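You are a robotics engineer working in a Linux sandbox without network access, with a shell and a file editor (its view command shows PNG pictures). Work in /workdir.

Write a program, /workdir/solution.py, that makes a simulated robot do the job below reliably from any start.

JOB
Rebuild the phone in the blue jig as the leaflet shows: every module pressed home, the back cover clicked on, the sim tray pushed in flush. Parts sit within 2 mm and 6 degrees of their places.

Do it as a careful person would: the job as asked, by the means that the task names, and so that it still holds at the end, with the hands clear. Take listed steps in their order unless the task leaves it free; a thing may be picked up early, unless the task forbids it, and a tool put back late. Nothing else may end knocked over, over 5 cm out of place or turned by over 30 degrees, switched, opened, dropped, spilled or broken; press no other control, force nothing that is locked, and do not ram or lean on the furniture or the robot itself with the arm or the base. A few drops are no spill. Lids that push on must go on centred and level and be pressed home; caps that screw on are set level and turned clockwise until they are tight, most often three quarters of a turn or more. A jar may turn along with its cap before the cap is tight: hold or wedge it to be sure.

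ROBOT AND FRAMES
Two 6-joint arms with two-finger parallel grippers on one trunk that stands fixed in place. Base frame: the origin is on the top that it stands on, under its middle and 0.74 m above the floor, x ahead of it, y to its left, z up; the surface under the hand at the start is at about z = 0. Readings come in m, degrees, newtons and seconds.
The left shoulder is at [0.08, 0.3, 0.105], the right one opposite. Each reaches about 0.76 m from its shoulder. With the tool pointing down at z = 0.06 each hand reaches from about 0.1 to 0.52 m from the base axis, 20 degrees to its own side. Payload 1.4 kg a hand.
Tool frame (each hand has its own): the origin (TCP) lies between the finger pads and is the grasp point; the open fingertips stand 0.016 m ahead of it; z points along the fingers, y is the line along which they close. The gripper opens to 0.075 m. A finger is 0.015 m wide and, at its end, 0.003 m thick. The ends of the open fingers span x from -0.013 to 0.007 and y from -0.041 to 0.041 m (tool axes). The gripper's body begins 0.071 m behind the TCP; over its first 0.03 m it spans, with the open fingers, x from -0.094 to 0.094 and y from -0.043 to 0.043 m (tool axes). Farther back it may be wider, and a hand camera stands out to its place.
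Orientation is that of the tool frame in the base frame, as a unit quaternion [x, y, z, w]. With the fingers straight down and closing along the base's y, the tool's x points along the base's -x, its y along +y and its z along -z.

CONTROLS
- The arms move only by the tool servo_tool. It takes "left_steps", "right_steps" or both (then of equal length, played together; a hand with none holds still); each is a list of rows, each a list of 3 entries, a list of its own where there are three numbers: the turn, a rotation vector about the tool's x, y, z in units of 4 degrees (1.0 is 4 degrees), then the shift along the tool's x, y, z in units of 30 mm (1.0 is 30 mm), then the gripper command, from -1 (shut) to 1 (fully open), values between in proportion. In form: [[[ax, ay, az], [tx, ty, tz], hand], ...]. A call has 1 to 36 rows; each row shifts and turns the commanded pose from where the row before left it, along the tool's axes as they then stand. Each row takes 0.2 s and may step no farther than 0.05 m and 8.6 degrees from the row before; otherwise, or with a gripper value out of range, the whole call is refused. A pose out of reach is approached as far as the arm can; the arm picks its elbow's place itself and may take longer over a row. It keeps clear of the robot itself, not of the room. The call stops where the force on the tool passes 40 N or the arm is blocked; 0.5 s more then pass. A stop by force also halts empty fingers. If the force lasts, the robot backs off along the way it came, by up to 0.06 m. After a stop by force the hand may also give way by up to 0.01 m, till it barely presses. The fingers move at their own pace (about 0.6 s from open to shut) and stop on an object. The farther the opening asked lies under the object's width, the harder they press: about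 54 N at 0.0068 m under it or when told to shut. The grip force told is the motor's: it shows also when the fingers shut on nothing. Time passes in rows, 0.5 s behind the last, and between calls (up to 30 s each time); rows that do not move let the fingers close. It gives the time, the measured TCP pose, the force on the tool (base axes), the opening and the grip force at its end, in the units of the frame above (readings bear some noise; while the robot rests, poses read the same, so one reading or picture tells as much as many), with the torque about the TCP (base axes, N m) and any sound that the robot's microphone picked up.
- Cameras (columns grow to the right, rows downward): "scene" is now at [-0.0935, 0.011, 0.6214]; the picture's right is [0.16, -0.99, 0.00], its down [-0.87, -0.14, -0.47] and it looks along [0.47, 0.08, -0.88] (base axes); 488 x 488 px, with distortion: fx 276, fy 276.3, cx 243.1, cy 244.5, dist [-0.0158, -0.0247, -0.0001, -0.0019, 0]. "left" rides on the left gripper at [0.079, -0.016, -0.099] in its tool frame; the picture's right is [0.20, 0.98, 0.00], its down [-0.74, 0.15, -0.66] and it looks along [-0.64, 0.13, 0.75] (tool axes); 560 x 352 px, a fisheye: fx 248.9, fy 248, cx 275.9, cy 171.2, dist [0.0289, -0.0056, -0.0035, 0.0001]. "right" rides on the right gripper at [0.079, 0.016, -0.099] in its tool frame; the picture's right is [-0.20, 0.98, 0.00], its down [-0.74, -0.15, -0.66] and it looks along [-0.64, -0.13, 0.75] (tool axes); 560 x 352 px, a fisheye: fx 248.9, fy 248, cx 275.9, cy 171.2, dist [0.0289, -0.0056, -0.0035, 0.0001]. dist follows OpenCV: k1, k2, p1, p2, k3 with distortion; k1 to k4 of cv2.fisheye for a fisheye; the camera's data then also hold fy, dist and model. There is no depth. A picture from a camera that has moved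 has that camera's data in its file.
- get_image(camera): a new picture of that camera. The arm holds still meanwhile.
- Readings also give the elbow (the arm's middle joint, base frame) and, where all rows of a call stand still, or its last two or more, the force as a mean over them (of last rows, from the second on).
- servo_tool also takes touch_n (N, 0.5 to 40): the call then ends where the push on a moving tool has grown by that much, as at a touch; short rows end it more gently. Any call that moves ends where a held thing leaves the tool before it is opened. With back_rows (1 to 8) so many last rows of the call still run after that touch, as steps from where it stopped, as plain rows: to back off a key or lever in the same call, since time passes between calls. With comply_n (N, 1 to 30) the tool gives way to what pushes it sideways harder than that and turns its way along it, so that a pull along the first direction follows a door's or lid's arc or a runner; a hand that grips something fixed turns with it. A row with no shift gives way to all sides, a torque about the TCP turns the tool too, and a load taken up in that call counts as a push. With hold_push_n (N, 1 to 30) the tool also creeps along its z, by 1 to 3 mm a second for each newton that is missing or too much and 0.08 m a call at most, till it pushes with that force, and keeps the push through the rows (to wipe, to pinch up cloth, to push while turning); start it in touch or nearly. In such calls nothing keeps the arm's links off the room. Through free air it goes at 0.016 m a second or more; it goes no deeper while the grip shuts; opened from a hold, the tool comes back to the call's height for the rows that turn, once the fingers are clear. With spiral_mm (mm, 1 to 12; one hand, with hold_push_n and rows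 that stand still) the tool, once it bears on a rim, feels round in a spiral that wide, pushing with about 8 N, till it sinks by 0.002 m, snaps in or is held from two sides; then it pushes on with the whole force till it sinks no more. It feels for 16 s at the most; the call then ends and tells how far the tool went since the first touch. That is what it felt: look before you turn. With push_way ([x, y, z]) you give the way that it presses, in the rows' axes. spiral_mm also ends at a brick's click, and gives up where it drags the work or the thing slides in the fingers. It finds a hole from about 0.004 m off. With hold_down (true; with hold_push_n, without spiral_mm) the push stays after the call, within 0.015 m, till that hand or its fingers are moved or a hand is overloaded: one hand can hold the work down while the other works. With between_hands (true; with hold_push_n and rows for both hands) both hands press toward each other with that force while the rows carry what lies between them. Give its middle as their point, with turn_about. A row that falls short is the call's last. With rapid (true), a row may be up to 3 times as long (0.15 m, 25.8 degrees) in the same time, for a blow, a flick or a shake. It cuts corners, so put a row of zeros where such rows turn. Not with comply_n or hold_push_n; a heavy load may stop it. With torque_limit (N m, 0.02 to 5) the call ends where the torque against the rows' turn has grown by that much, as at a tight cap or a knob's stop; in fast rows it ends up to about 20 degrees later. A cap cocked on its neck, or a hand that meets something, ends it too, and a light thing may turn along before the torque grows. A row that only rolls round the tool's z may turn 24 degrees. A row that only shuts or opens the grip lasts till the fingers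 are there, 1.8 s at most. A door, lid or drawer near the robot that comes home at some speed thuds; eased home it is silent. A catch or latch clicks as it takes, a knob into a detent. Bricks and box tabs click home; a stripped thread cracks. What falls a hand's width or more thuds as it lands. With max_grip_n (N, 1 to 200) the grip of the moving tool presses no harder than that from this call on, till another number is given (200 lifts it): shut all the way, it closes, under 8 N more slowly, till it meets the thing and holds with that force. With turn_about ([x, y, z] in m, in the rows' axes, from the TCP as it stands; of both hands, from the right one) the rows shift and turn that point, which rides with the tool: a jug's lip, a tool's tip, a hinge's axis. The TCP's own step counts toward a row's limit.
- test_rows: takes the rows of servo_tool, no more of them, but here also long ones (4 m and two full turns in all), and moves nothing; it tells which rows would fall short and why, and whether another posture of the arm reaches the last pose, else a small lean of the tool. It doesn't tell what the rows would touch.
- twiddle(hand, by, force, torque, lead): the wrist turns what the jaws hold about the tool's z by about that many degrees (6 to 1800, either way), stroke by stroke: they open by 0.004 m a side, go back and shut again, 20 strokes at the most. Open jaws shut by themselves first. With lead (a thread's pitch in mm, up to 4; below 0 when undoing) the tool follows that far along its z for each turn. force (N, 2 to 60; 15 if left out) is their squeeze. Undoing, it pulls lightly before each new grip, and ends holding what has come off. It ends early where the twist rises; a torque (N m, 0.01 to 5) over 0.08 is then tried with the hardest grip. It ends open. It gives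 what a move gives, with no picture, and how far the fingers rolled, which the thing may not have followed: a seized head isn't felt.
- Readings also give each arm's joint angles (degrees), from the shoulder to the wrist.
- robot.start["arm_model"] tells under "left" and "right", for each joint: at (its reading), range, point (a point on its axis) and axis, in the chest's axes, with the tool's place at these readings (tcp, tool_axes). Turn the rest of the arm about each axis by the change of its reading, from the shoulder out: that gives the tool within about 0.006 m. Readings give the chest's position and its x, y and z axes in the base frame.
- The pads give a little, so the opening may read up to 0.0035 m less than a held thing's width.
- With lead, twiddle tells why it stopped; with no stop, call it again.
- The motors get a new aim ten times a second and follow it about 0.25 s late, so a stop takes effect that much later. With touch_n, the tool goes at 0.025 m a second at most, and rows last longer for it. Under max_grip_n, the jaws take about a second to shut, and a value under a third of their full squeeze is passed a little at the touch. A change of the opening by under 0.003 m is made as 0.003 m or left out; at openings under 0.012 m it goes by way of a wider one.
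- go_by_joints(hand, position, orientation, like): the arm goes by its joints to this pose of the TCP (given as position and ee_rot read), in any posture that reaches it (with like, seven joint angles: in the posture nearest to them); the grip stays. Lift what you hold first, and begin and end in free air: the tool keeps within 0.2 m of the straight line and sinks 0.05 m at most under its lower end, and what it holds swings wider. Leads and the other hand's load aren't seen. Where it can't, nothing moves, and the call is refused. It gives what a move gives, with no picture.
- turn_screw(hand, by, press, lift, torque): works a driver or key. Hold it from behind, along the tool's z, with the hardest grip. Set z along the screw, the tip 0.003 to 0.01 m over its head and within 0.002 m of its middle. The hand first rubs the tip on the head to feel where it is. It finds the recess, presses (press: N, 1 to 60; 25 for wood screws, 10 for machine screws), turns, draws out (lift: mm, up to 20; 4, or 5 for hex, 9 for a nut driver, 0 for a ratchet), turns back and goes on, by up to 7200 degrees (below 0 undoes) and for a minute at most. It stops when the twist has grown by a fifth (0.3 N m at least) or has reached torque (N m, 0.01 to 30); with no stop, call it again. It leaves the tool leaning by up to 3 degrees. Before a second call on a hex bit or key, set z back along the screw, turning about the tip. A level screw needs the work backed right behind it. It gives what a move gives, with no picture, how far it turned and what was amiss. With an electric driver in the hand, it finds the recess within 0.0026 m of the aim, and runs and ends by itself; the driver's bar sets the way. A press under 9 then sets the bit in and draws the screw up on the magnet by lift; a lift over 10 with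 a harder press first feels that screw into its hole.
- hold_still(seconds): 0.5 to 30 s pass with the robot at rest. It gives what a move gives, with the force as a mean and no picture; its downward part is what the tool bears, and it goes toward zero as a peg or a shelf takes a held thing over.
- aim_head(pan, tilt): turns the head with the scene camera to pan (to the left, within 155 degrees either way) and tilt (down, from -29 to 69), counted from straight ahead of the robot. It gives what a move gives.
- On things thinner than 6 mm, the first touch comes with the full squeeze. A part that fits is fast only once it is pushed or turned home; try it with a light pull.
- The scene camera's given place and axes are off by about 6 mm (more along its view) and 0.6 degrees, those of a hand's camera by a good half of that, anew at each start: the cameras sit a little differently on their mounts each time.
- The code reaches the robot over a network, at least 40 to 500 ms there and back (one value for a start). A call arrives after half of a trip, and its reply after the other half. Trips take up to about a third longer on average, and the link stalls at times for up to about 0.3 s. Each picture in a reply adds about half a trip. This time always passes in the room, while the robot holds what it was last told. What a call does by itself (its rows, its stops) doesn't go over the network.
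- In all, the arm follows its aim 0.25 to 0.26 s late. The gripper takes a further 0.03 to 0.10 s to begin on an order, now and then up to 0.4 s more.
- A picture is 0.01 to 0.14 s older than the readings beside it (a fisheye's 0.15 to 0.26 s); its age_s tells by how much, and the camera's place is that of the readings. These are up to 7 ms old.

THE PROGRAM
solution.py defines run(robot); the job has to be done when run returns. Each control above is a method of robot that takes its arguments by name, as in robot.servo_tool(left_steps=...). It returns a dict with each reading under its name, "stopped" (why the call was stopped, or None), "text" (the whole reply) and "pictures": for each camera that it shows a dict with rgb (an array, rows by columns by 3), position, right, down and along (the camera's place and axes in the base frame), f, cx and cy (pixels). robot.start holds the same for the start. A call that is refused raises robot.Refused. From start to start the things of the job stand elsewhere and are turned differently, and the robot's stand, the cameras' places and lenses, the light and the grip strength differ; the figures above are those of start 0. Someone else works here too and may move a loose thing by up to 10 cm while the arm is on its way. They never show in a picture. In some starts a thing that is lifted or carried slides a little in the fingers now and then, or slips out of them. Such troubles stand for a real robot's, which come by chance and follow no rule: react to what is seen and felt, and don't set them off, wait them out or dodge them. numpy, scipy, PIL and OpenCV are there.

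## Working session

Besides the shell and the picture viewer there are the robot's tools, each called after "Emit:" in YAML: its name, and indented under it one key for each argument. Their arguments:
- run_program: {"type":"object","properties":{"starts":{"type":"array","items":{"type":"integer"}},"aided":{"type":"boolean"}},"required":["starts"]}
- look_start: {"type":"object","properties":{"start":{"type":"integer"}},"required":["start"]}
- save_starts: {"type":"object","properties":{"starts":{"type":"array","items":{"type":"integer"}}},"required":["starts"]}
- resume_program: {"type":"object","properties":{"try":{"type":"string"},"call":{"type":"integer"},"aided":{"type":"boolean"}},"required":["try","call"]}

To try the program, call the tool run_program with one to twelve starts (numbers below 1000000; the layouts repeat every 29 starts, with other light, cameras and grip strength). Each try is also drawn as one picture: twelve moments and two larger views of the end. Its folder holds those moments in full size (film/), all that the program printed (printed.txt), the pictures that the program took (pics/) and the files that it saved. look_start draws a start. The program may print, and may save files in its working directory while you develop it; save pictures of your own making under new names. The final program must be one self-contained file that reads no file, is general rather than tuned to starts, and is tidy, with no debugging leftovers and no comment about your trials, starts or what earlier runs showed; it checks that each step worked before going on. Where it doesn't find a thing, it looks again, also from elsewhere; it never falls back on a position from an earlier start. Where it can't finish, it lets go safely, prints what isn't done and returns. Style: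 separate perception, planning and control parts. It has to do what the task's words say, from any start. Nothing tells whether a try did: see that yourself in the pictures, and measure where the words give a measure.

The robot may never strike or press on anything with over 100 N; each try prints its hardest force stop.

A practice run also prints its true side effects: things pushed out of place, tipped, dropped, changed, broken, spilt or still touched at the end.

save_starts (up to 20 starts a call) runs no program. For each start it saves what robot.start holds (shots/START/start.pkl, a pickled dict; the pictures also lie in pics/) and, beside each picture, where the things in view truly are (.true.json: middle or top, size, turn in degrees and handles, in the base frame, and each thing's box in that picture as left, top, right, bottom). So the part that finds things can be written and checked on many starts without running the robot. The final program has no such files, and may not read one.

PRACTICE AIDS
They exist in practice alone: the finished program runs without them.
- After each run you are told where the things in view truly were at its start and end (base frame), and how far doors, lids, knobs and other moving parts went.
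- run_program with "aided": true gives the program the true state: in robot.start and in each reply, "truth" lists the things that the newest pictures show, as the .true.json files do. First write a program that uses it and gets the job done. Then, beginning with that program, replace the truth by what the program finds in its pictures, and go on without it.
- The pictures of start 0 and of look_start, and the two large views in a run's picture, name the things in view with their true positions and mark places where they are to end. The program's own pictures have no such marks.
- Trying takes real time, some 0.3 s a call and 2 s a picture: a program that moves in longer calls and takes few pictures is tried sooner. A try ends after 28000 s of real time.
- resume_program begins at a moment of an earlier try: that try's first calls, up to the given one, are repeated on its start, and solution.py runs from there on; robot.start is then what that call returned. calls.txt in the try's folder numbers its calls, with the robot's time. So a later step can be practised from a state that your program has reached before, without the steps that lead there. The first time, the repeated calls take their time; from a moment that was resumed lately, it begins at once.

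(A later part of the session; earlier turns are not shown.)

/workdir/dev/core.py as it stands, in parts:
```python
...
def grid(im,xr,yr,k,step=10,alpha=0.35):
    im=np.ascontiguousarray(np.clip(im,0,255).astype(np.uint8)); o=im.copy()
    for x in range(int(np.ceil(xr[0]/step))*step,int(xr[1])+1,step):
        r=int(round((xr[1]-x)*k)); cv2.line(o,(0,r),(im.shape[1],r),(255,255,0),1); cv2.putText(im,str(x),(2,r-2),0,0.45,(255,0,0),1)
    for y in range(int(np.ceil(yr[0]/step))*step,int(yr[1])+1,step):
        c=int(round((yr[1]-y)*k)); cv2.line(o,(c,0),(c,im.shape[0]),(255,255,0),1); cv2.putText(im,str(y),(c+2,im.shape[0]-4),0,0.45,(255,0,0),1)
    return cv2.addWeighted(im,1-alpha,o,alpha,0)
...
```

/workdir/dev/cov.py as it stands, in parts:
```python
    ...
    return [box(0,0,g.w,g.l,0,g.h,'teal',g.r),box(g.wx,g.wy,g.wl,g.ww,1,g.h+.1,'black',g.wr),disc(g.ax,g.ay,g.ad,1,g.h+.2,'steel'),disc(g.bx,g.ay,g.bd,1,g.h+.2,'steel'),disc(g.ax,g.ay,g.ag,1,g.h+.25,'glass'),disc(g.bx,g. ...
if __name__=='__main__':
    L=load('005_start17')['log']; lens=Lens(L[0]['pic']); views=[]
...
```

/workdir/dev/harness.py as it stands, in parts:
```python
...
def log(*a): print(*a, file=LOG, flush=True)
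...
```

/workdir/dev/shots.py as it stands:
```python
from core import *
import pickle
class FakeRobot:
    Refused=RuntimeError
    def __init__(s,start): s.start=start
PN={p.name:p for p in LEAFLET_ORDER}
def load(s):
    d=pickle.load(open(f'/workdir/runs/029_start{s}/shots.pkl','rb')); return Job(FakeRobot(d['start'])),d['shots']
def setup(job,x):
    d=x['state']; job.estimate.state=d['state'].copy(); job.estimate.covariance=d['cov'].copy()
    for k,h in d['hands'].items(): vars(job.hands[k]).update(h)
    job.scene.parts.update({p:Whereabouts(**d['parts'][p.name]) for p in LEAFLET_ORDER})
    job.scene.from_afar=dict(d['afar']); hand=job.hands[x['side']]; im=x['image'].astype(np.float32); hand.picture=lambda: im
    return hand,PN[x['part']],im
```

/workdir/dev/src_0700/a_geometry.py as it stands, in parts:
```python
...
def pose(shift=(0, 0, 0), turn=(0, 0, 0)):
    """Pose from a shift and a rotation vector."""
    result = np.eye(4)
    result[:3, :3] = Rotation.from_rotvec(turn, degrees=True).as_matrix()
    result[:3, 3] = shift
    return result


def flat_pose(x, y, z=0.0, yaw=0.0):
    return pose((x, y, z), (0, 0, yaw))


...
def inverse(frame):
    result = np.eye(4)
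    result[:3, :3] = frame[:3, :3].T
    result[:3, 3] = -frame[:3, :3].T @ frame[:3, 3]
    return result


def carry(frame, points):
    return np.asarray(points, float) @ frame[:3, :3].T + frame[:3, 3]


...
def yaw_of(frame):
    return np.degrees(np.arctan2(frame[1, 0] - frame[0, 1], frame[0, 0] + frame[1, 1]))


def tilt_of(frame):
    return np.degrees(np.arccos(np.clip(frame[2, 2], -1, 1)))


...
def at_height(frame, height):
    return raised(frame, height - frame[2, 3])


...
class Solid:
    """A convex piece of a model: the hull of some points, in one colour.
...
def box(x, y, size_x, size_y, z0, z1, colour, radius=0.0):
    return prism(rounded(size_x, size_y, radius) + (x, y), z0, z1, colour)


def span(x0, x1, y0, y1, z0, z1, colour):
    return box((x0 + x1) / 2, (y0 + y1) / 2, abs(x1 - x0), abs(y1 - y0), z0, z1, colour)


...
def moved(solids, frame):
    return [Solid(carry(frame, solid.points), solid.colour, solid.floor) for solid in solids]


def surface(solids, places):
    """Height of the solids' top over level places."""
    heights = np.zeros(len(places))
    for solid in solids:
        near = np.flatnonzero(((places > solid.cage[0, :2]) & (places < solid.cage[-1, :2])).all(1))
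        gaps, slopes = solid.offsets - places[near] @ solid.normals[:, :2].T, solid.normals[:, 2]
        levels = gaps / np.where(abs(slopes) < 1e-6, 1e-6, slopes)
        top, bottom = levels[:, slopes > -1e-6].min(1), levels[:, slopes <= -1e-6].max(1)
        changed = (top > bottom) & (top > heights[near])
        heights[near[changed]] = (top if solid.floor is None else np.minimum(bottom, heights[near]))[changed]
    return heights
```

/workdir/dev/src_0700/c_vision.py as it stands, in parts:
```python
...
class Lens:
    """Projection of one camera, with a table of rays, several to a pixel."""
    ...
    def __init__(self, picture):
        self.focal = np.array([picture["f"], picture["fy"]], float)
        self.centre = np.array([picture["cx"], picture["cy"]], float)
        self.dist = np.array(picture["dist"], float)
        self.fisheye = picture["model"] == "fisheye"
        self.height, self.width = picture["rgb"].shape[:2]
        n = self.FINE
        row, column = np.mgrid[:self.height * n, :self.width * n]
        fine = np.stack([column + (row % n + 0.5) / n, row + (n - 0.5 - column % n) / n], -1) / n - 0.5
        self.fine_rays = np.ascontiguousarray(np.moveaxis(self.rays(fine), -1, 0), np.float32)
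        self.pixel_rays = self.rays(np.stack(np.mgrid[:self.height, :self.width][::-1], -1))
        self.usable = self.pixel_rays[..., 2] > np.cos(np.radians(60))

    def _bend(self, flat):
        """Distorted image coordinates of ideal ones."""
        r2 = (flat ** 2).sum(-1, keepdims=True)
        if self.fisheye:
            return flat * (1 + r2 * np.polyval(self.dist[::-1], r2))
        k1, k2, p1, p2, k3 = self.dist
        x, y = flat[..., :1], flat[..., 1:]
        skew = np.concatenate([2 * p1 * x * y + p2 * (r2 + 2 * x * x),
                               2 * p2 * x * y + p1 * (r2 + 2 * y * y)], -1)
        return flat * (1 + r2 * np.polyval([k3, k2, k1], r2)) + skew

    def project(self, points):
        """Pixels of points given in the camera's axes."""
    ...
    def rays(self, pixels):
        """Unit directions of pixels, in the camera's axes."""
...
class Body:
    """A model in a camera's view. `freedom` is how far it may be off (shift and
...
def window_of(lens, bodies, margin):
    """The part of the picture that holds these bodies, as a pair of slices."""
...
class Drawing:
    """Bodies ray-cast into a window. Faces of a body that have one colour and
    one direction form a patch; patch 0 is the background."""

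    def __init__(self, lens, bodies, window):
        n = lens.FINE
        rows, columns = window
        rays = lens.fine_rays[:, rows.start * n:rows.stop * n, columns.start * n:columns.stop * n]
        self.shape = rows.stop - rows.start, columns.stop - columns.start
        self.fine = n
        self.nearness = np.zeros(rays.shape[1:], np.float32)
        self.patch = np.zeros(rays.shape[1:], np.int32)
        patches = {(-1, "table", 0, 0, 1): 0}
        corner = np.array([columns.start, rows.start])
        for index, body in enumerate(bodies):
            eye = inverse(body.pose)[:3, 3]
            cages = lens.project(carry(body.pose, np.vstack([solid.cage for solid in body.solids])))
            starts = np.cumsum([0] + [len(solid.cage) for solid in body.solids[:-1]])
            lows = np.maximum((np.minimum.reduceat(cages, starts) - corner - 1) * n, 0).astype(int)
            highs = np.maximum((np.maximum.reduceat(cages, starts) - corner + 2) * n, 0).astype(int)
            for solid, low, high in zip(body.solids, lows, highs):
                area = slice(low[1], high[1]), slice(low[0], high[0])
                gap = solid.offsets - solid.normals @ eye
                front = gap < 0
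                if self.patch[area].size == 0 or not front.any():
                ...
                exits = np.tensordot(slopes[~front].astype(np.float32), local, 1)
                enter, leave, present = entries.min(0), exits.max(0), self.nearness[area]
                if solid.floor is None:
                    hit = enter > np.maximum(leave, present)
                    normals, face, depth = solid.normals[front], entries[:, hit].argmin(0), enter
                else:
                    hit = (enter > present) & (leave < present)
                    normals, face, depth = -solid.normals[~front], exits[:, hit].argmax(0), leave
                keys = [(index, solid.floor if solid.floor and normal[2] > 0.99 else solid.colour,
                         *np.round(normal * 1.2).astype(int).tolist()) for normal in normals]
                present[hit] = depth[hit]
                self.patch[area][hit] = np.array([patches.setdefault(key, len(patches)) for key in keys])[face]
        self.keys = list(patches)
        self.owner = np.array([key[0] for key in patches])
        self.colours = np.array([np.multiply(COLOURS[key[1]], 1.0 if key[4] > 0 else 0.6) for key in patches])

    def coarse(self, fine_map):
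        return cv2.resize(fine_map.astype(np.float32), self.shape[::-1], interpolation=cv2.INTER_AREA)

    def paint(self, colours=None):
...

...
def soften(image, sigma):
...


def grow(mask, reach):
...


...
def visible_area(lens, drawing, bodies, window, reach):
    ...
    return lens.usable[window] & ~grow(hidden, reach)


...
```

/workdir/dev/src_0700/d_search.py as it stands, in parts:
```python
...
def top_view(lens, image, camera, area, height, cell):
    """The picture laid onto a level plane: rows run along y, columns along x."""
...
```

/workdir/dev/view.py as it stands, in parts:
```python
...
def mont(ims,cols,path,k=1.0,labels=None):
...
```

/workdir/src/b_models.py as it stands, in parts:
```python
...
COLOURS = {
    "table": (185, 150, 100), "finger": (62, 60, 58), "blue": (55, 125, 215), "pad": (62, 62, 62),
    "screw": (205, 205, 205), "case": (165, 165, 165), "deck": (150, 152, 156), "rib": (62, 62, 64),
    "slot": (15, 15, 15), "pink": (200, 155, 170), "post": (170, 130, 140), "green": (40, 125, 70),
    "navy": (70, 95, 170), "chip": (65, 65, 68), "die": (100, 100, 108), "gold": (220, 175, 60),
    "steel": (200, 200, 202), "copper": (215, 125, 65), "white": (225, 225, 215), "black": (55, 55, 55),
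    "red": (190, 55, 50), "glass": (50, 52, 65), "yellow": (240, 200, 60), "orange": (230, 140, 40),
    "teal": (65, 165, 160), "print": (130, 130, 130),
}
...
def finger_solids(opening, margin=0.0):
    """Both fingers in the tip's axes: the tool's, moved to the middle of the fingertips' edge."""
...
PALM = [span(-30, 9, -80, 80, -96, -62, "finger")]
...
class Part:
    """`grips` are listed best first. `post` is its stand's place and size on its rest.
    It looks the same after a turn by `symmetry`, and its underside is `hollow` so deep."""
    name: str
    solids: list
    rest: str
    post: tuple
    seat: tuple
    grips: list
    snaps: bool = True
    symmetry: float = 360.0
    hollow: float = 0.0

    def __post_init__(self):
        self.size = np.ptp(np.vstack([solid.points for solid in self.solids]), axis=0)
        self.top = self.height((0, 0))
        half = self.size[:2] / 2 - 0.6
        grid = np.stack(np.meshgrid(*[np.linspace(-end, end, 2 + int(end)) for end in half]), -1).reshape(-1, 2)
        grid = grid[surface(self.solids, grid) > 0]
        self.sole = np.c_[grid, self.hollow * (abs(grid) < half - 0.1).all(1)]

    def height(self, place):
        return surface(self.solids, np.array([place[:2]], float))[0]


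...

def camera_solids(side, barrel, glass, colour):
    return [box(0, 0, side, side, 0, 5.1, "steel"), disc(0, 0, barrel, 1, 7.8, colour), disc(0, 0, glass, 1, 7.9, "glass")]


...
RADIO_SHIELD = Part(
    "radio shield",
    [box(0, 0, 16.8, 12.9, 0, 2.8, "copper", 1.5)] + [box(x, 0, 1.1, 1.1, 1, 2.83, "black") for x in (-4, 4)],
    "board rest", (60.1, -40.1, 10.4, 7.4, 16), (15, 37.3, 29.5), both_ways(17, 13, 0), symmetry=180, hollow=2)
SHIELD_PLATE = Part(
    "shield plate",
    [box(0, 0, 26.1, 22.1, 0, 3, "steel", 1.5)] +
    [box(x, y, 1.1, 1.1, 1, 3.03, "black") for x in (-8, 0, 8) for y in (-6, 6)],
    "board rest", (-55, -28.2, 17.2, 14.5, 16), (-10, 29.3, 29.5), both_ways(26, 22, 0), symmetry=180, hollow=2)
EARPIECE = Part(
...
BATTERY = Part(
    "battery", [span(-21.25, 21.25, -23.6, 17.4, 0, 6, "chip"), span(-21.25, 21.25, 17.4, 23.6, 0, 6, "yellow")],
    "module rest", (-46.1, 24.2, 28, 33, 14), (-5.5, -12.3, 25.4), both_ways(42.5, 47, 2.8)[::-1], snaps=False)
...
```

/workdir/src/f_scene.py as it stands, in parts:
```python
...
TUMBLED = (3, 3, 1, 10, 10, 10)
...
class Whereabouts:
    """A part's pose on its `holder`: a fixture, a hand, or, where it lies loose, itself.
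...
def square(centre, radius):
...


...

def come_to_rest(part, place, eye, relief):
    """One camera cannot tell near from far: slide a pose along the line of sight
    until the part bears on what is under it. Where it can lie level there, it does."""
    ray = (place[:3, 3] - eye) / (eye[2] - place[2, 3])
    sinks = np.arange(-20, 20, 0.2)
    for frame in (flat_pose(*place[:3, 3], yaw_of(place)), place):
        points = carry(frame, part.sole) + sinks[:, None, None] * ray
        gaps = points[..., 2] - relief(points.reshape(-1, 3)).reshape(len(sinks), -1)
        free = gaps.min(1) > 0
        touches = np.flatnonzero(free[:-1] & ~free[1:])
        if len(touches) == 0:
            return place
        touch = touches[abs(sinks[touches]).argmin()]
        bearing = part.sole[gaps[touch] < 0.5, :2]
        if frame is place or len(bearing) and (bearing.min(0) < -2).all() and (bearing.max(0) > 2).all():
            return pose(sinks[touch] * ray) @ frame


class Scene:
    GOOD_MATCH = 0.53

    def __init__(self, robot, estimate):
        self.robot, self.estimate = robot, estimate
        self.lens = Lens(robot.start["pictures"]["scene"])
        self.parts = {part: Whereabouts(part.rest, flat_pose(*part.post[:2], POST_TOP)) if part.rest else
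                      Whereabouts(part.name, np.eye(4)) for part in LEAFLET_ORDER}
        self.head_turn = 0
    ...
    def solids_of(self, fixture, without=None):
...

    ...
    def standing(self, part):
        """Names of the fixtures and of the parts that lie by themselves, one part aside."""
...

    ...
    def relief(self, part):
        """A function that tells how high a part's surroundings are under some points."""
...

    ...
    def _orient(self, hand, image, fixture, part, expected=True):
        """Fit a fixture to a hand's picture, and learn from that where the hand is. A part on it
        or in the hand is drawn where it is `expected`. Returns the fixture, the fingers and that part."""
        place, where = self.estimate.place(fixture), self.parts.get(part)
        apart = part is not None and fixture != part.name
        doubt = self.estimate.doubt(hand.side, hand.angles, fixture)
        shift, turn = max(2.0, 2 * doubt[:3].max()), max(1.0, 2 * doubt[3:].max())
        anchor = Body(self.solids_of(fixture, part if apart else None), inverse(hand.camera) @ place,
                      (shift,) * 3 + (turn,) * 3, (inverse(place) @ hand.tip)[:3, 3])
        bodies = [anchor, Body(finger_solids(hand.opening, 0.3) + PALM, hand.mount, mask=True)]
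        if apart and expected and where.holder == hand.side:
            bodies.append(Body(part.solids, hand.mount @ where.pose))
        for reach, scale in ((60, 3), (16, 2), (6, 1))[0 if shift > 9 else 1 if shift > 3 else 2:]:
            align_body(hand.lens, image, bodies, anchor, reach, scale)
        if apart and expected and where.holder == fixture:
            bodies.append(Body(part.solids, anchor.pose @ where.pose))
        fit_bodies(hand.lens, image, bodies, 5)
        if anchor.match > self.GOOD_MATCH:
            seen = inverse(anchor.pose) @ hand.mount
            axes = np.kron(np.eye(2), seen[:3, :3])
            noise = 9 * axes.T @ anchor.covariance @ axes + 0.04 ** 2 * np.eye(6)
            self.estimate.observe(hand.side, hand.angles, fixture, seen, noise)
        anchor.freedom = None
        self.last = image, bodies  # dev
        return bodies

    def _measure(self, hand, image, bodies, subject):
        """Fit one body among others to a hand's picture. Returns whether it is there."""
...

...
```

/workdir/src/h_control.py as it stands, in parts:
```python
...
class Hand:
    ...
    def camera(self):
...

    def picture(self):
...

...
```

View /workdir/pics/a.png

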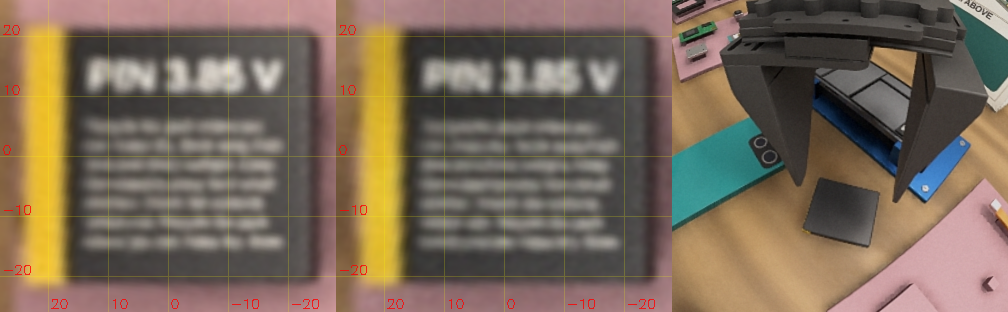

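```bash
cd /workdir
python - <<'E'
def sub(f,a,b,n=1):
    s=open(f).read(); assert s.count(a)>=1,(f,a); open(f,'w').write(s.replace(a,b) if n==0 else s.replace(a,b,n))
B='src/b_models.py'
sub(B,'[span(-21.25, 21.25, -23.6, 17.4, 0, 6, "chip"), span(-21.25, 21.25, 17.4, 23.6, 0, 6, "yellow")]','[box(0, 0, 42.5, 47.2, 0, 5.95, "chip"), span(-21.2, 21.2, 17.4, 23.65, 5, 6, "yellow")]')
sub(B,', "print": (130, 130, 130),',',')
sub(B,'''        grid = grid[surface(self.solids, grid) > 0]
        self.sole = np.c_[grid, self.hollow * (abs(grid) < half - 0.1).all(1)]
''','''        tops = surface(self.solids, grid)
        sole = self.hollow * (abs(grid) < half - 0.1).all(1)
        self.skin = np.vstack([np.c_[grid, sole][tops > 0], np.c_[grid, tops][tops > 0]])
        self.centre = pose((0, 0, self.size[2] / 2))
        sides = [(90, 0, 0), (0, 90, 0), (-90, 0, 0), (0, -90, 0)][:int(np.ceil(self.symmetry / 90))]
        self.lies = []
        for turn in [(0, 0, 0), (180, 0, 0)] + sides:
            height = abs(pose(turn=turn)[2, :3]) @ self.size
            if height < 7 * self.size[2]:
                self.lies.append(pose((0, 0, height / 2), turn) @ inverse(self.centre))
''')
sub(B,'''and its underside is `hollow` so deep."""''','''and its underside is `hollow` so deep.
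    `lies` are the poses in which it can lie on a level top: face up, face down, and on its sides."""''')
sub(B,'''def camera_solids(''','''def shield_solids(size_x, size_y, height, colour, holes):
    inside = Solid(box(0, 0, size_x - 1.6, size_y - 1.6, -0.02, 2, colour).points, colour, colour)
    return [box(0, 0, size_x, size_y, 0, height, colour, 1.5), inside] + [
        box(*hole, 1.1, 1.1, 2.2, height + 0.03, "black") for hole in holes]


def camera_solids(''')
sub(B,'''    "radio shield",
    [box(0, 0, 16.8, 12.9, 0, 2.8, "copper", 1.5)] + [box(x, 0, 1.1, 1.1, 1, 2.83, "black") for x in (-4, 4)],
''','''    "radio shield", shield_solids(16.8, 12.9, 2.8, "copper", [(-4, 0), (4, 0)]),
''')
sub(B,'''    "shield plate",
    [box(0, 0, 26.1, 22.1, 0, 3, "steel", 1.5)] +
    [box(x, y, 1.1, 1.1, 1, 3.03, "black") for x in (-8, 0, 8) for y in (-6, 6)],
''','''    "shield plate", shield_solids(26.1, 22.1, 3, "steel", product((-8, 0, 8), (-6, 6))),
''')
A='src/a_geometry.py'
sub(A,'''        changed = (top > bottom) & (top > heights[near])
''','''        changed = (top > bottom) & (top > heights[near])
''')
E
grep -n "sole" src/*.py; sed -n '/^def surface/,/return heights/p' src/a_geometry.py | tail -5
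```

```text
src/b_models.py:96:        sole = self.hollow * (abs(grid) < half - 0.1).all(1)
src/b_models.py:97:        self.skin = np.vstack([np.c_[grid, sole][tops > 0], np.c_[grid, tops][tops > 0]])
src/f_scene.py:65:        points = carry(frame, part.sole) + sinks[:, None, None] * ray
src/f_scene.py:72:        bearing = part.sole[gaps[touch] < 0.5, :2]
        levels = gaps / np.where(abs(slopes) < 1e-6, 1e-6, slopes)
        top, bottom = levels[:, slopes > -1e-6].min(1), levels[:, slopes <= -1e-6].max(1)
        changed = (top > bottom) & (top > heights[near])
        heights[near[changed]] = (top if solid.floor is None else np.minimum(bottom, heights[near]))[changed]
    return heights
```

```bash
cd /workdir && python - <<'E'
def sub(f,a,b,n=1):
    s=open(f).read(); assert s.count(a)>=1,(f,a); open(f,'w').write(s.replace(a,b) if n==0 else s.replace(a,b,n))
C='src/c_vision.py'
sub(C,'''    one direction form a patch; patch 0 is the background."""''','''    one direction form a patch; patch 0 is the background. The first body stands upright."""''')
sub(C,'patches = {(-1, "table", 0, 0, 1): 0}','patches = {(-1, "table", True): 0}')
sub(C,'''            eye = inverse(body.pose)[:3, 3]
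''','''            eye, up = inverse(body.pose)[:3, 3], bodies[0].pose[:3, 2] @ body.pose[:3, :3]
''')
sub(C,'''else solid.colour,
                         *np.round''','''else solid.colour, normal @ up > 0.42,
                         *np.round''')
sub(C,'1.0 if key[4] > 0 else 0.6','1.0 if key[2] else 0.6')
sub(C,'''    def _bend(self, flat):''','''    def reduced(self, scale):
        """The same lens with pixels that are so many times larger."""
        (f, fy), (cx, cy) = self.focal / scale, (self.centre + 0.5) / scale - 0.5
        return Lens({"f": f, "fy": fy, "cx": cx, "cy": cy, "dist": self.dist, "model": self.model,
                     "rgb": np.empty((self.height // scale, self.width // scale))})

    def _bend(self, flat):''')
sub(C,'''        self.fisheye = picture["model"] == "fisheye"
''','''        self.model = picture["model"]
        self.fisheye = self.model == "fisheye"
''')
F='src/f_scene.py'
s=open(F).read(); a=s.index('def come_to_rest'); b=s.index('class Scene:')
s=s[:a]+'''def lie_of(part, place):
    """The way of lying that is nearest to a pose."""
    return min(part.lies, key=lambda lie: tilt_of(place @ inverse(lie)))


def come_to_rest(part, place, eye, relief):
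    """One camera cannot tell near from far: slide a pose along the line of sight
    until the part bears on what is under it. Where it can lie level there, it does."""
    lie, middle = lie_of(part, place), (place @ part.centre)[:3, 3]
    level = flat_pose(*middle, yaw_of(place @ inverse(lie))) @ at_height(lie @ part.centre, 0) @ inverse(part.centre)
    ray = (middle - eye) / (eye[2] - middle[2])
    sinks = np.arange(-20, 20, 0.2)
    for frame in (level, place):
        points = carry(frame, part.skin) + sinks[:, None, None] * ray
        gaps = points[..., 2] - relief(points.reshape(-1, 3)).reshape(len(sinks), -1)
        free = gaps.min(1) > 0
        touches = np.flatnonzero(free[:-1] & ~free[1:])
        if len(touches) == 0:
            return place
        touch = touches[abs(sinks[touches]).argmin()]
        bearing = carry(lie, part.skin[gaps[touch] < 0.5])[:, :2]
        steady = 0.25 * carry(lie, part.skin)[:, :2].max(0).clip(0, 8)
        if frame is place or len(bearing) and (bearing.min(0) < -steady).all() and (bearing.max(0) > steady).all():
            return pose(sinks[touch] * ray) @ frame


'''+s[b:]
open(F,'w').write(s)
D='src/d_search.py'
open(D,'a').write('''

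def tones(colours):
    """Brightness and two hues, on a logarithmic scale."""
    return np.log(np.float32(colours) + 15) @ np.float32([[1 / 3, 1, 0.5], [1 / 3, -1, 0.5], [1 / 3, 0, -1]])


class Backdrop:
    """A picture set against a drawing of all that is known to be there. It tells
    for each pixel how much likelier it is to show a face of some other colour."""

    OWN_SPREAD = np.float32([0.14, 0.035, 0.04])
    OTHER_SPREAD = np.float32([0.2, 0.055, 0.07])
    SHADES = {True: (0.7, 1.0, 1.35), False: (0.3, 0.45, 0.7)}
    GLARES = (0, 30, 75)
    CHANCE = 4.0

    def __init__(self, lens, image, bodies):
        whole = slice(0, lens.height), slice(0, lens.width)
        drawing = Drawing(lens, bodies, whole)
        self.lens, self.seen, self.known = lens, tones(image), {}
        self.visible = visible_area(lens, drawing, bodies, whole, 2)
        self.nearness = drawing.nearness[::lens.FINE, ::lens.FINE]
        patch = np.where(self.visible, drawing.patch[::lens.FINE, ::lens.FINE], -1)
        gain = np.median(image[patch == 0], 0) / COLOURS["table"]
        usual = colours = drawing.colours * gain
        light = np.ones(patch.shape + (1,), np.float32)
        for _ in range(2):
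            found = np.array([np.median(np.vstack([(image / light)[patch == index], *[colour] * 9]), 0)
                              for index, colour in enumerate(usual)])
            level = (found.sum(1, keepdims=True) / usual.sum(1, keepdims=True)).clip(0.5, 1.6)
            colours = found.clip(0.82 * level * usual, 1.22 * level * usual)
            drawn = soften(drawing.paint(colours), 0.9)
            apart = self.seen - tones(drawn * light)
            weight = self.visible * np.exp(-((apart / (0.5, 0.06, 0.06)) ** 2).sum(-1) / 2).astype(np.float32)
            light = light * np.exp(soften(weight * apart[..., 0], 20) / (soften(weight, 20) + 0.01))[..., None]
        self.light, expected = light * gain, tones(drawn * light)
        likeness = []
        for shift in product((-2, 0, 2), repeat=2):
            apart = self.seen - np.roll(expected, shift, (0, 1))
            apart[..., 0] /= np.where(apart[..., 0] < 0, 2, 1)
            likeness.append(self._density(apart, self.OWN_SPREAD))
        self.likeness = np.log(np.max(likeness, 0) + self.CHANCE)

    @staticmethod
    def _density(apart, spread):
        return np.exp(-np.square(apart / spread).sum(-1) / 2) / spread.prod() / 15.7

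    def odds(self, colour, upward):
        if (colour, upward) not in self.known:
            looks = [np.multiply(COLOURS[colour], shade) + glare for shade in self.SHADES[upward] for glare in self.GLARES]
            density = np.mean([self._density(self.seen - tones((look * self.light).clip(0, 255)), self.OTHER_SPREAD) for look in looks], 0)
            self.known[colour, upward] = np.float32(self.visible * (np.log(density + self.CHANCE / 4) - self.likeness + 0.7))
        return self.known[colour, upward]

    def salience(self, solids):
        return np.max([self.odds(solid.colour, upward) for solid in solids for upward in (True, False)], 0)

    def spots(self, camera, part, area, count):
        """Pixels around which there is a blot of a part's colours and about its size, best first."""
        radius = np.sqrt(part.size[0] * part.size[1]) / 2
        seen, inside, pixels = top_view(self.lens, self.salience(part.solids).clip(0), camera, area, 15, radius / 4)
        blots = soften(seen * inside, 2.5) - 0.8 * soften(seen * inside, 7)
        peaks = np.argwhere((blots == cv2.dilate(blots, np.ones((7, 7), np.uint8))) & (blots > 0.03))
        return [pixels[tuple(peak)] for peak in sorted(peaks, key=lambda peak: -blots[tuple(peak)])[:count]]

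    def guesses(self, camera, part, spot):
        """For each way of lying, the pose near a pixel that suits the picture best, with a score."""
        column, row = spot.round().astype(int).clip(3)
        ray = camera[:3, :3] @ self.lens.rays(spot)
        distance = 1 / max(self.nearness[row - 3:row + 4, column - 3:column + 4].max(), -ray[2] / camera[2, 3])
        extent = part.size.max() * self.lens.focal[0] / distance
        scale = max(1, int(extent / 22))
        lens, reach, maps = self.lens.reduced(scale), int(0.4 * extent / scale) + 2, {}
        found = []
        for lie in part.lies:
            period = part.symmetry if abs(lie[2, 2]) > 0.5 else 360
            middle = camera[:3, 3] + ray * (distance + (lie @ part.centre)[2, 3] / ray[2])
            options = []
            for yaw in np.arange(0, period, 15):
                place = flat_pose(*middle, yaw) @ at_height(lie @ part.centre, 0) @ inverse(part.centre)
                bodies = [Body(moved([], lie) or part.solids, inverse(camera) @ place)]
                window = window_of(lens, bodies, 1)
                if min(side.stop - side.start for side in window) < 3:
                    continue
                drawing, scores = Drawing(lens, bodies, window, inverse(camera)[:3, 2]), 0
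                for face in {key[1:3] for key in drawing.keys[1:]}:
                    if face not in maps:
                        odds = self.odds(*face)[:lens.height * scale, :lens.width * scale]
                        maps[face] = np.pad(cv2.resize(odds, (lens.width, lens.height), interpolation=cv2.INTER_AREA), reach)
                    share = drawing.coarse(np.array([key[1:3] == face for key in drawing.keys])[drawing.patch])
                    area = maps[face][window[0].start:window[0].stop + 2 * reach, window[1].start:window[1].stop + 2 * reach]
                    scores = scores + cv2.matchTemplate(area, share, cv2.TM_CCORR)
                _, score, _, shift = cv2.minMaxLoc(np.float32(scores))
                other = camera[:3, :3] @ self.lens.rays(spot + (np.array(shift) - reach) * scale)
                options.append((score * (scale * distance / self.lens.focal[0]) ** 2,
                                pose((middle[2] - camera[2, 3]) * (other / other[2] - ray / ray[2])) @ place))
            found += sorted(options, key=lambda option: -option[0])[:1]
        return found
''')
sub(D,'Body(moved([], lie) or part.solids,','Body(part.solids,')
sub(C,'''patch 0 is the background. The first body stands upright."""

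    def __init__(self, lens, bodies, window):''','''patch 0 is the background. Up is the first body's z unless it is given."""

    def __init__(self, lens, bodies, window, up=None):''')
sub(C,'''            eye, up = inverse(body.pose)[:3, 3], bodies[0].pose[:3, 2] @ body.pose[:3, :3]
''','''            eye, sky = inverse(body.pose)[:3, 3], (bodies[0].pose[:3, 2] if up is None else up) @ body.pose[:3, :3]
''')
sub(C,'normal @ up > 0.42','normal @ sky > 0.42')
E
cat > dev/t57.py <<'E'
from shots import *
def known_bodies(job,hand,part,im):
    S=job.scene; bodies={}
    for name in S.standing(part):
        place=job.estimate.place(name); px=hand.lens.project(carry(inverse(hand.camera)@place,S.solids_of(name,part)[0].cage)).round().astype(int)
        ok=(px>=0).all(1)&(px<(hand.lens.width,hand.lens.height)).all(1); ok[ok]=hand.lens.usable[px[ok,1],px[ok,0]]
        if ok.mean()>0.25:
            b=S._orient(hand,im,name,part,False)
            if b[0].match>S.GOOD_MATCH: bodies[name]=b[0]
    return [bodies.get(n) or Body(S.solids_of(n,part),inverse(hand.camera)@job.estimate.place(n)) for n in S.standing(part)]+[Body(finger_solids(hand.opening,0.3)+PALM,hand.mount,mask=True)]
if __name__=='__main__':
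    import pickle; out={}
    for s in (44,45,46,47):
        job,shots=load(s)
        for i,x in enumerate(shots):
            hand,part,im=setup(job,x); job.scene.parts[part]=Whereabouts(part.name,np.eye(4))
            out[s,i]=([(b.pose) for b in known_bodies(job,hand,part,im)],job.estimate.state.copy())
    pickle.dump(out,open('known.pkl','wb'))
E
cd dev && time OMP_NUM_THREADS=1 python t57.py
cat > t58.py <<'E'
from shots import *
K=pickle.load(open('known.pkl','rb')); J={}
def prepare(s,i):
    if s not in J: J[s]=load(s)
    job,shots=J[s]; x=shots[i]; hand,part,im=setup(job,x); S=job.scene; S.parts[part]=Whereabouts(part.name,np.eye(4)); job.estimate.state=K[s,i][1].copy()
    known=[Body(S.solids_of(n,part),p) for n,p in zip(S.standing(part),K[s,i][0])]+[Body(finger_solids(hand.opening,0.3)+PALM,hand.mount,mask=True)]
    return job,x,hand,part,im,known
if __name__=='__main__':
    out=[]
    for a in sys.argv[1:]:
        s,i=map(int,a.split(':')); job,x,hand,part,im,known=prepare(s,i); t=time.time()
        B=Backdrop(hand.lens,im,known); t1=time.time(); sal=B.salience(part.solids); sp=B.spots(hand.camera,part,square(x['centre'],130),5); t2=time.time()
        v=np.dstack([sal.clip(0)*90,sal.clip(0)*90,(-sal).clip(0)*30]).clip(0,255).astype(np.uint8); u=x['image'].copy()
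        for k,p in enumerate(sp): cv2.circle(u,tuple(p.astype(int).tolist()),14-2*k,(255,0,0) if k==0 else (255,255,0))
        if x['truth']: cv2.drawMarker(v,tuple(hand.lens.project(carry(inverse(hand.camera),x['truth'][0])).astype(int).tolist()),(255,0,0),0,10)
        out+=[cv2.putText(np.ascontiguousarray(u[::-1,::-1][60:,30:-30]),a+' '+x['part'],(3,14),0,0.5,(255,255,0)),np.ascontiguousarray(v[::-1,::-1][60:,30:-30])]
        print(a,round(t1-t,1),round(t2-t1,1))
    mont(out,4,'/workdir/pics/a.png',0.8)
E
OMP_NUM_THREADS=1 python t58.py 44:8 44:12 44:24 44:28 45:24 45:32 46:18 46:22
```

```text
44:8 0.3 0.2
44:12 0.3 0.2
44:24 0.3 0.3
44:28 0.3 0.2
45:24 0.3 0.3
45:32 0.3 0.2
46:18 0.3 0.4
46:22 0.3 0.3
real	5m3.392s
user	5m1.087s
sys	0m0.707s
```

View /workdir/pics/a.png

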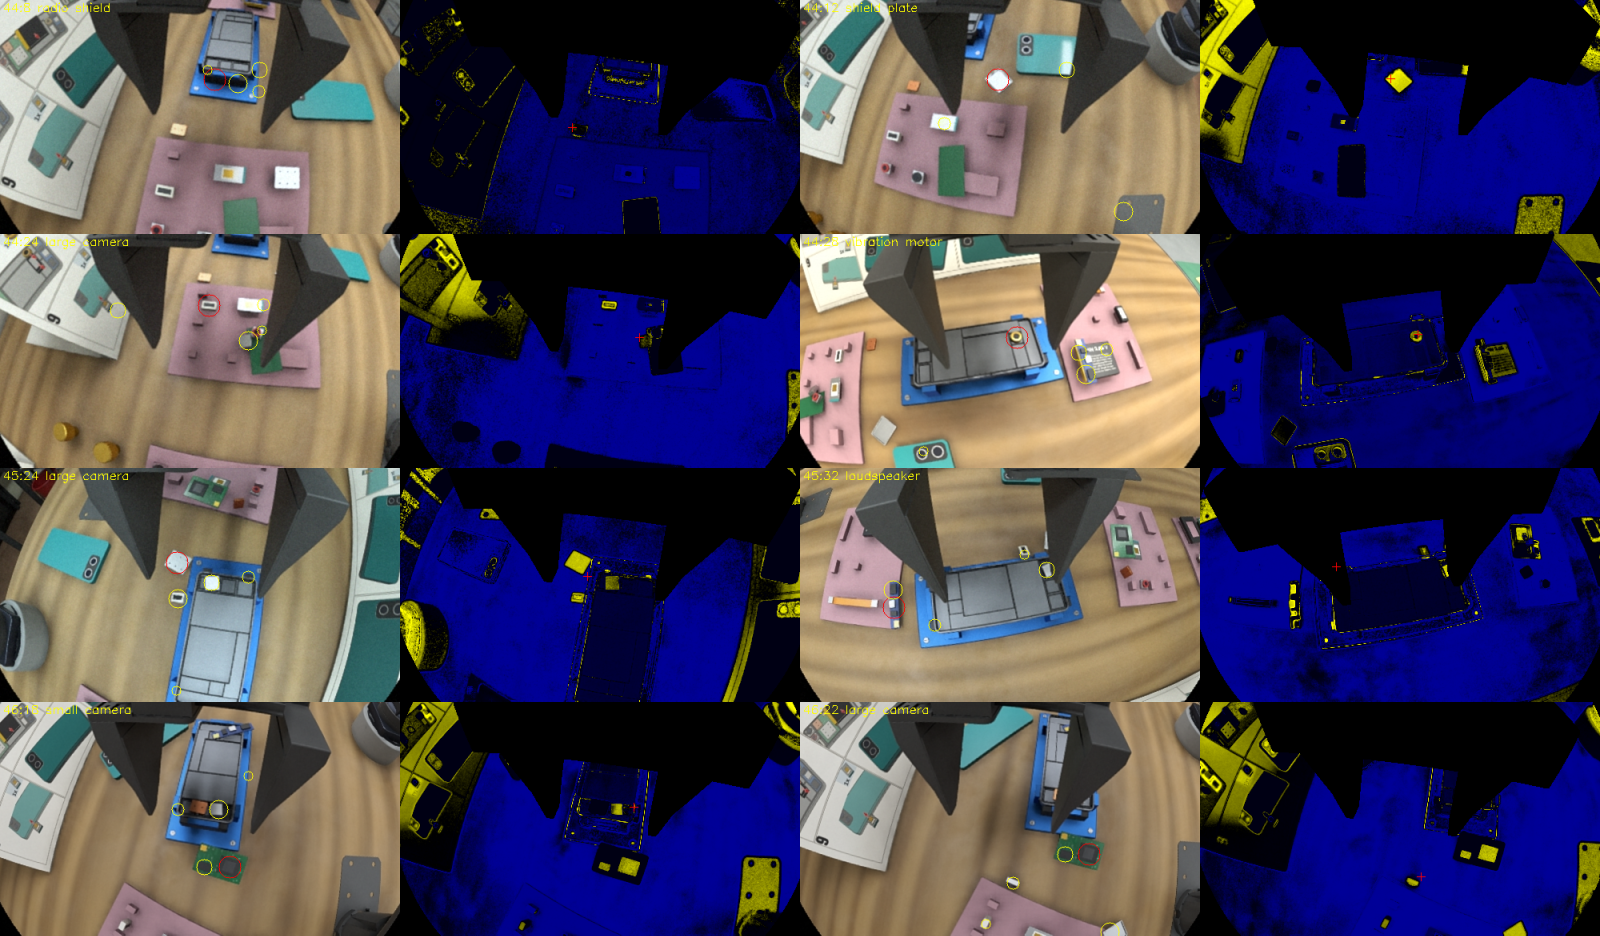

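```bash
cd /workdir && sed -i 's/GLARES = (0, 30, 75)/GLARES = (0, 25, 60, 130)/' src/d_search.py && cat >> src/d_search.py <<'E'

    def support(self, bodies, body):
        """Mean odds of the pixels that a body covers, how many there are, and how salient the pixels around it are."""
        window = window_of(self.lens, [body], 8)
        drawing = Drawing(self.lens, bodies + [body], window)
        total = sum((drawing.coarse(np.array([key[:3] == face for key in drawing.keys])[drawing.patch]) * self.odds(*face[1:])[window]).sum()
                    for face in {key[:3] for key in drawing.keys if key[0] == len(bodies)})
        inside = drawing.share([len(bodies)]) * self.visible[window]
        around = grow(inside > 0.2, 5) & ~grow(inside > 0.2, 2)
        return total / (inside.sum() + 10), inside.sum(), self.salience(body.solids)[window][around].clip(0).mean()
E
cat > dev/t59.py <<'E'
from t58 import *
def truth_est(job,x):
    if x['truth'] is None: return None
    f=x['frame'] or FR.get(id(job)); FR[id(job)]=f
    return carry(job.estimate.place('jig'),x['truth'][0]-[*f[0][:2],0])
FR={}
res={}
for s in map(int,sys.argv[1:]):
    job,shots=load(s); J[s]=job,shots; FR[id(job)]=next(x['frame'] for x in shots if x['frame'])
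    for i in range(len(shots)):
        job,x,hand,part,im,known=prepare(s,i); t=time.time(); tr=truth_est(job,x); S=job.scene
        if tr is None: continue
        cam=hand.camera; B=Backdrop(hand.lens,im,known); relief=S.relief(part); out=[]
        area=square(x['centre'],130) if x['kind']=='far' else square(tr,15+part.size.max()/2)
        G=[(sc,pl,k) for k,sp in enumerate(B.spots(cam,part,area,5)) for sc,pl in B.guesses(cam,part,sp)]
        G.sort(key=lambda g:-g[0]); t1=time.time()
        for sc,pl,k in G[:8]:
            if sc<=0: break
            b=Body(part.solids,inverse(cam)@pl,TUMBLED); S._measure(hand,im,known+[b],b)
            if b.covariance is None: continue
            sup=B.support(known,b); pl2=cam@b.pose; pl3=come_to_rest(part,pl2,cam[:3,3],relief)
            w=window_of(hand.lens,[b],5)
            out.append(dict(sc=sc,k=k,match=b.match,ev=b.evidence,odds=sup[0],px=sup[1],ring=sup[2],pose=b.pose,place=pl3,first=pl,tilt=tilt_of(pl2),rest=tilt_of(pl3),err=(pl3@part.centre)[:3,3]-tr))
        res[s,i]=dict(part=part.name,kind=x['kind'],tilt=x['truth'][2],out=out,t=(t1-t,time.time()-t1))
    pickle.dump(res,open('res%s.pkl'%sys.argv[1],'wb'))
E
cd dev && (OMP_NUM_THREADS=1 timeout 570 python t59.py 44 45 & OMP_NUM_THREADS=1 timeout 570 python t59.py 46 47; wait); ls -la res*.pkl
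```

```text
-rw-r--r-- 1 agent agent 253549 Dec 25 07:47 res44.pkl
-rw-r--r-- 1 agent agent 218459 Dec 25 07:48 res46.pkl/workdir/src/d_search.py:159: RuntimeWarning: Mean of empty slice.
  return total / (inside.sum() + 10), inside.sum(), self.salience(body.solids)[window][around].clip(0).mean()
numpy/_core/_methods.py:144: RuntimeWarning: invalid value encountered in divide
  ret = ret.dtype.type(ret / rcount)
/workdir/src/d_search.py:159: RuntimeWarning: Mean of empty slice.
  return total / (inside.sum() + 10), inside.sum(), self.salience(body.solids)[window][around].clip(0).mean()
numpy/_core/_methods.py:144: RuntimeWarning: invalid value encountered in divide
  ret = ret.dtype.type(ret / rcount)
```

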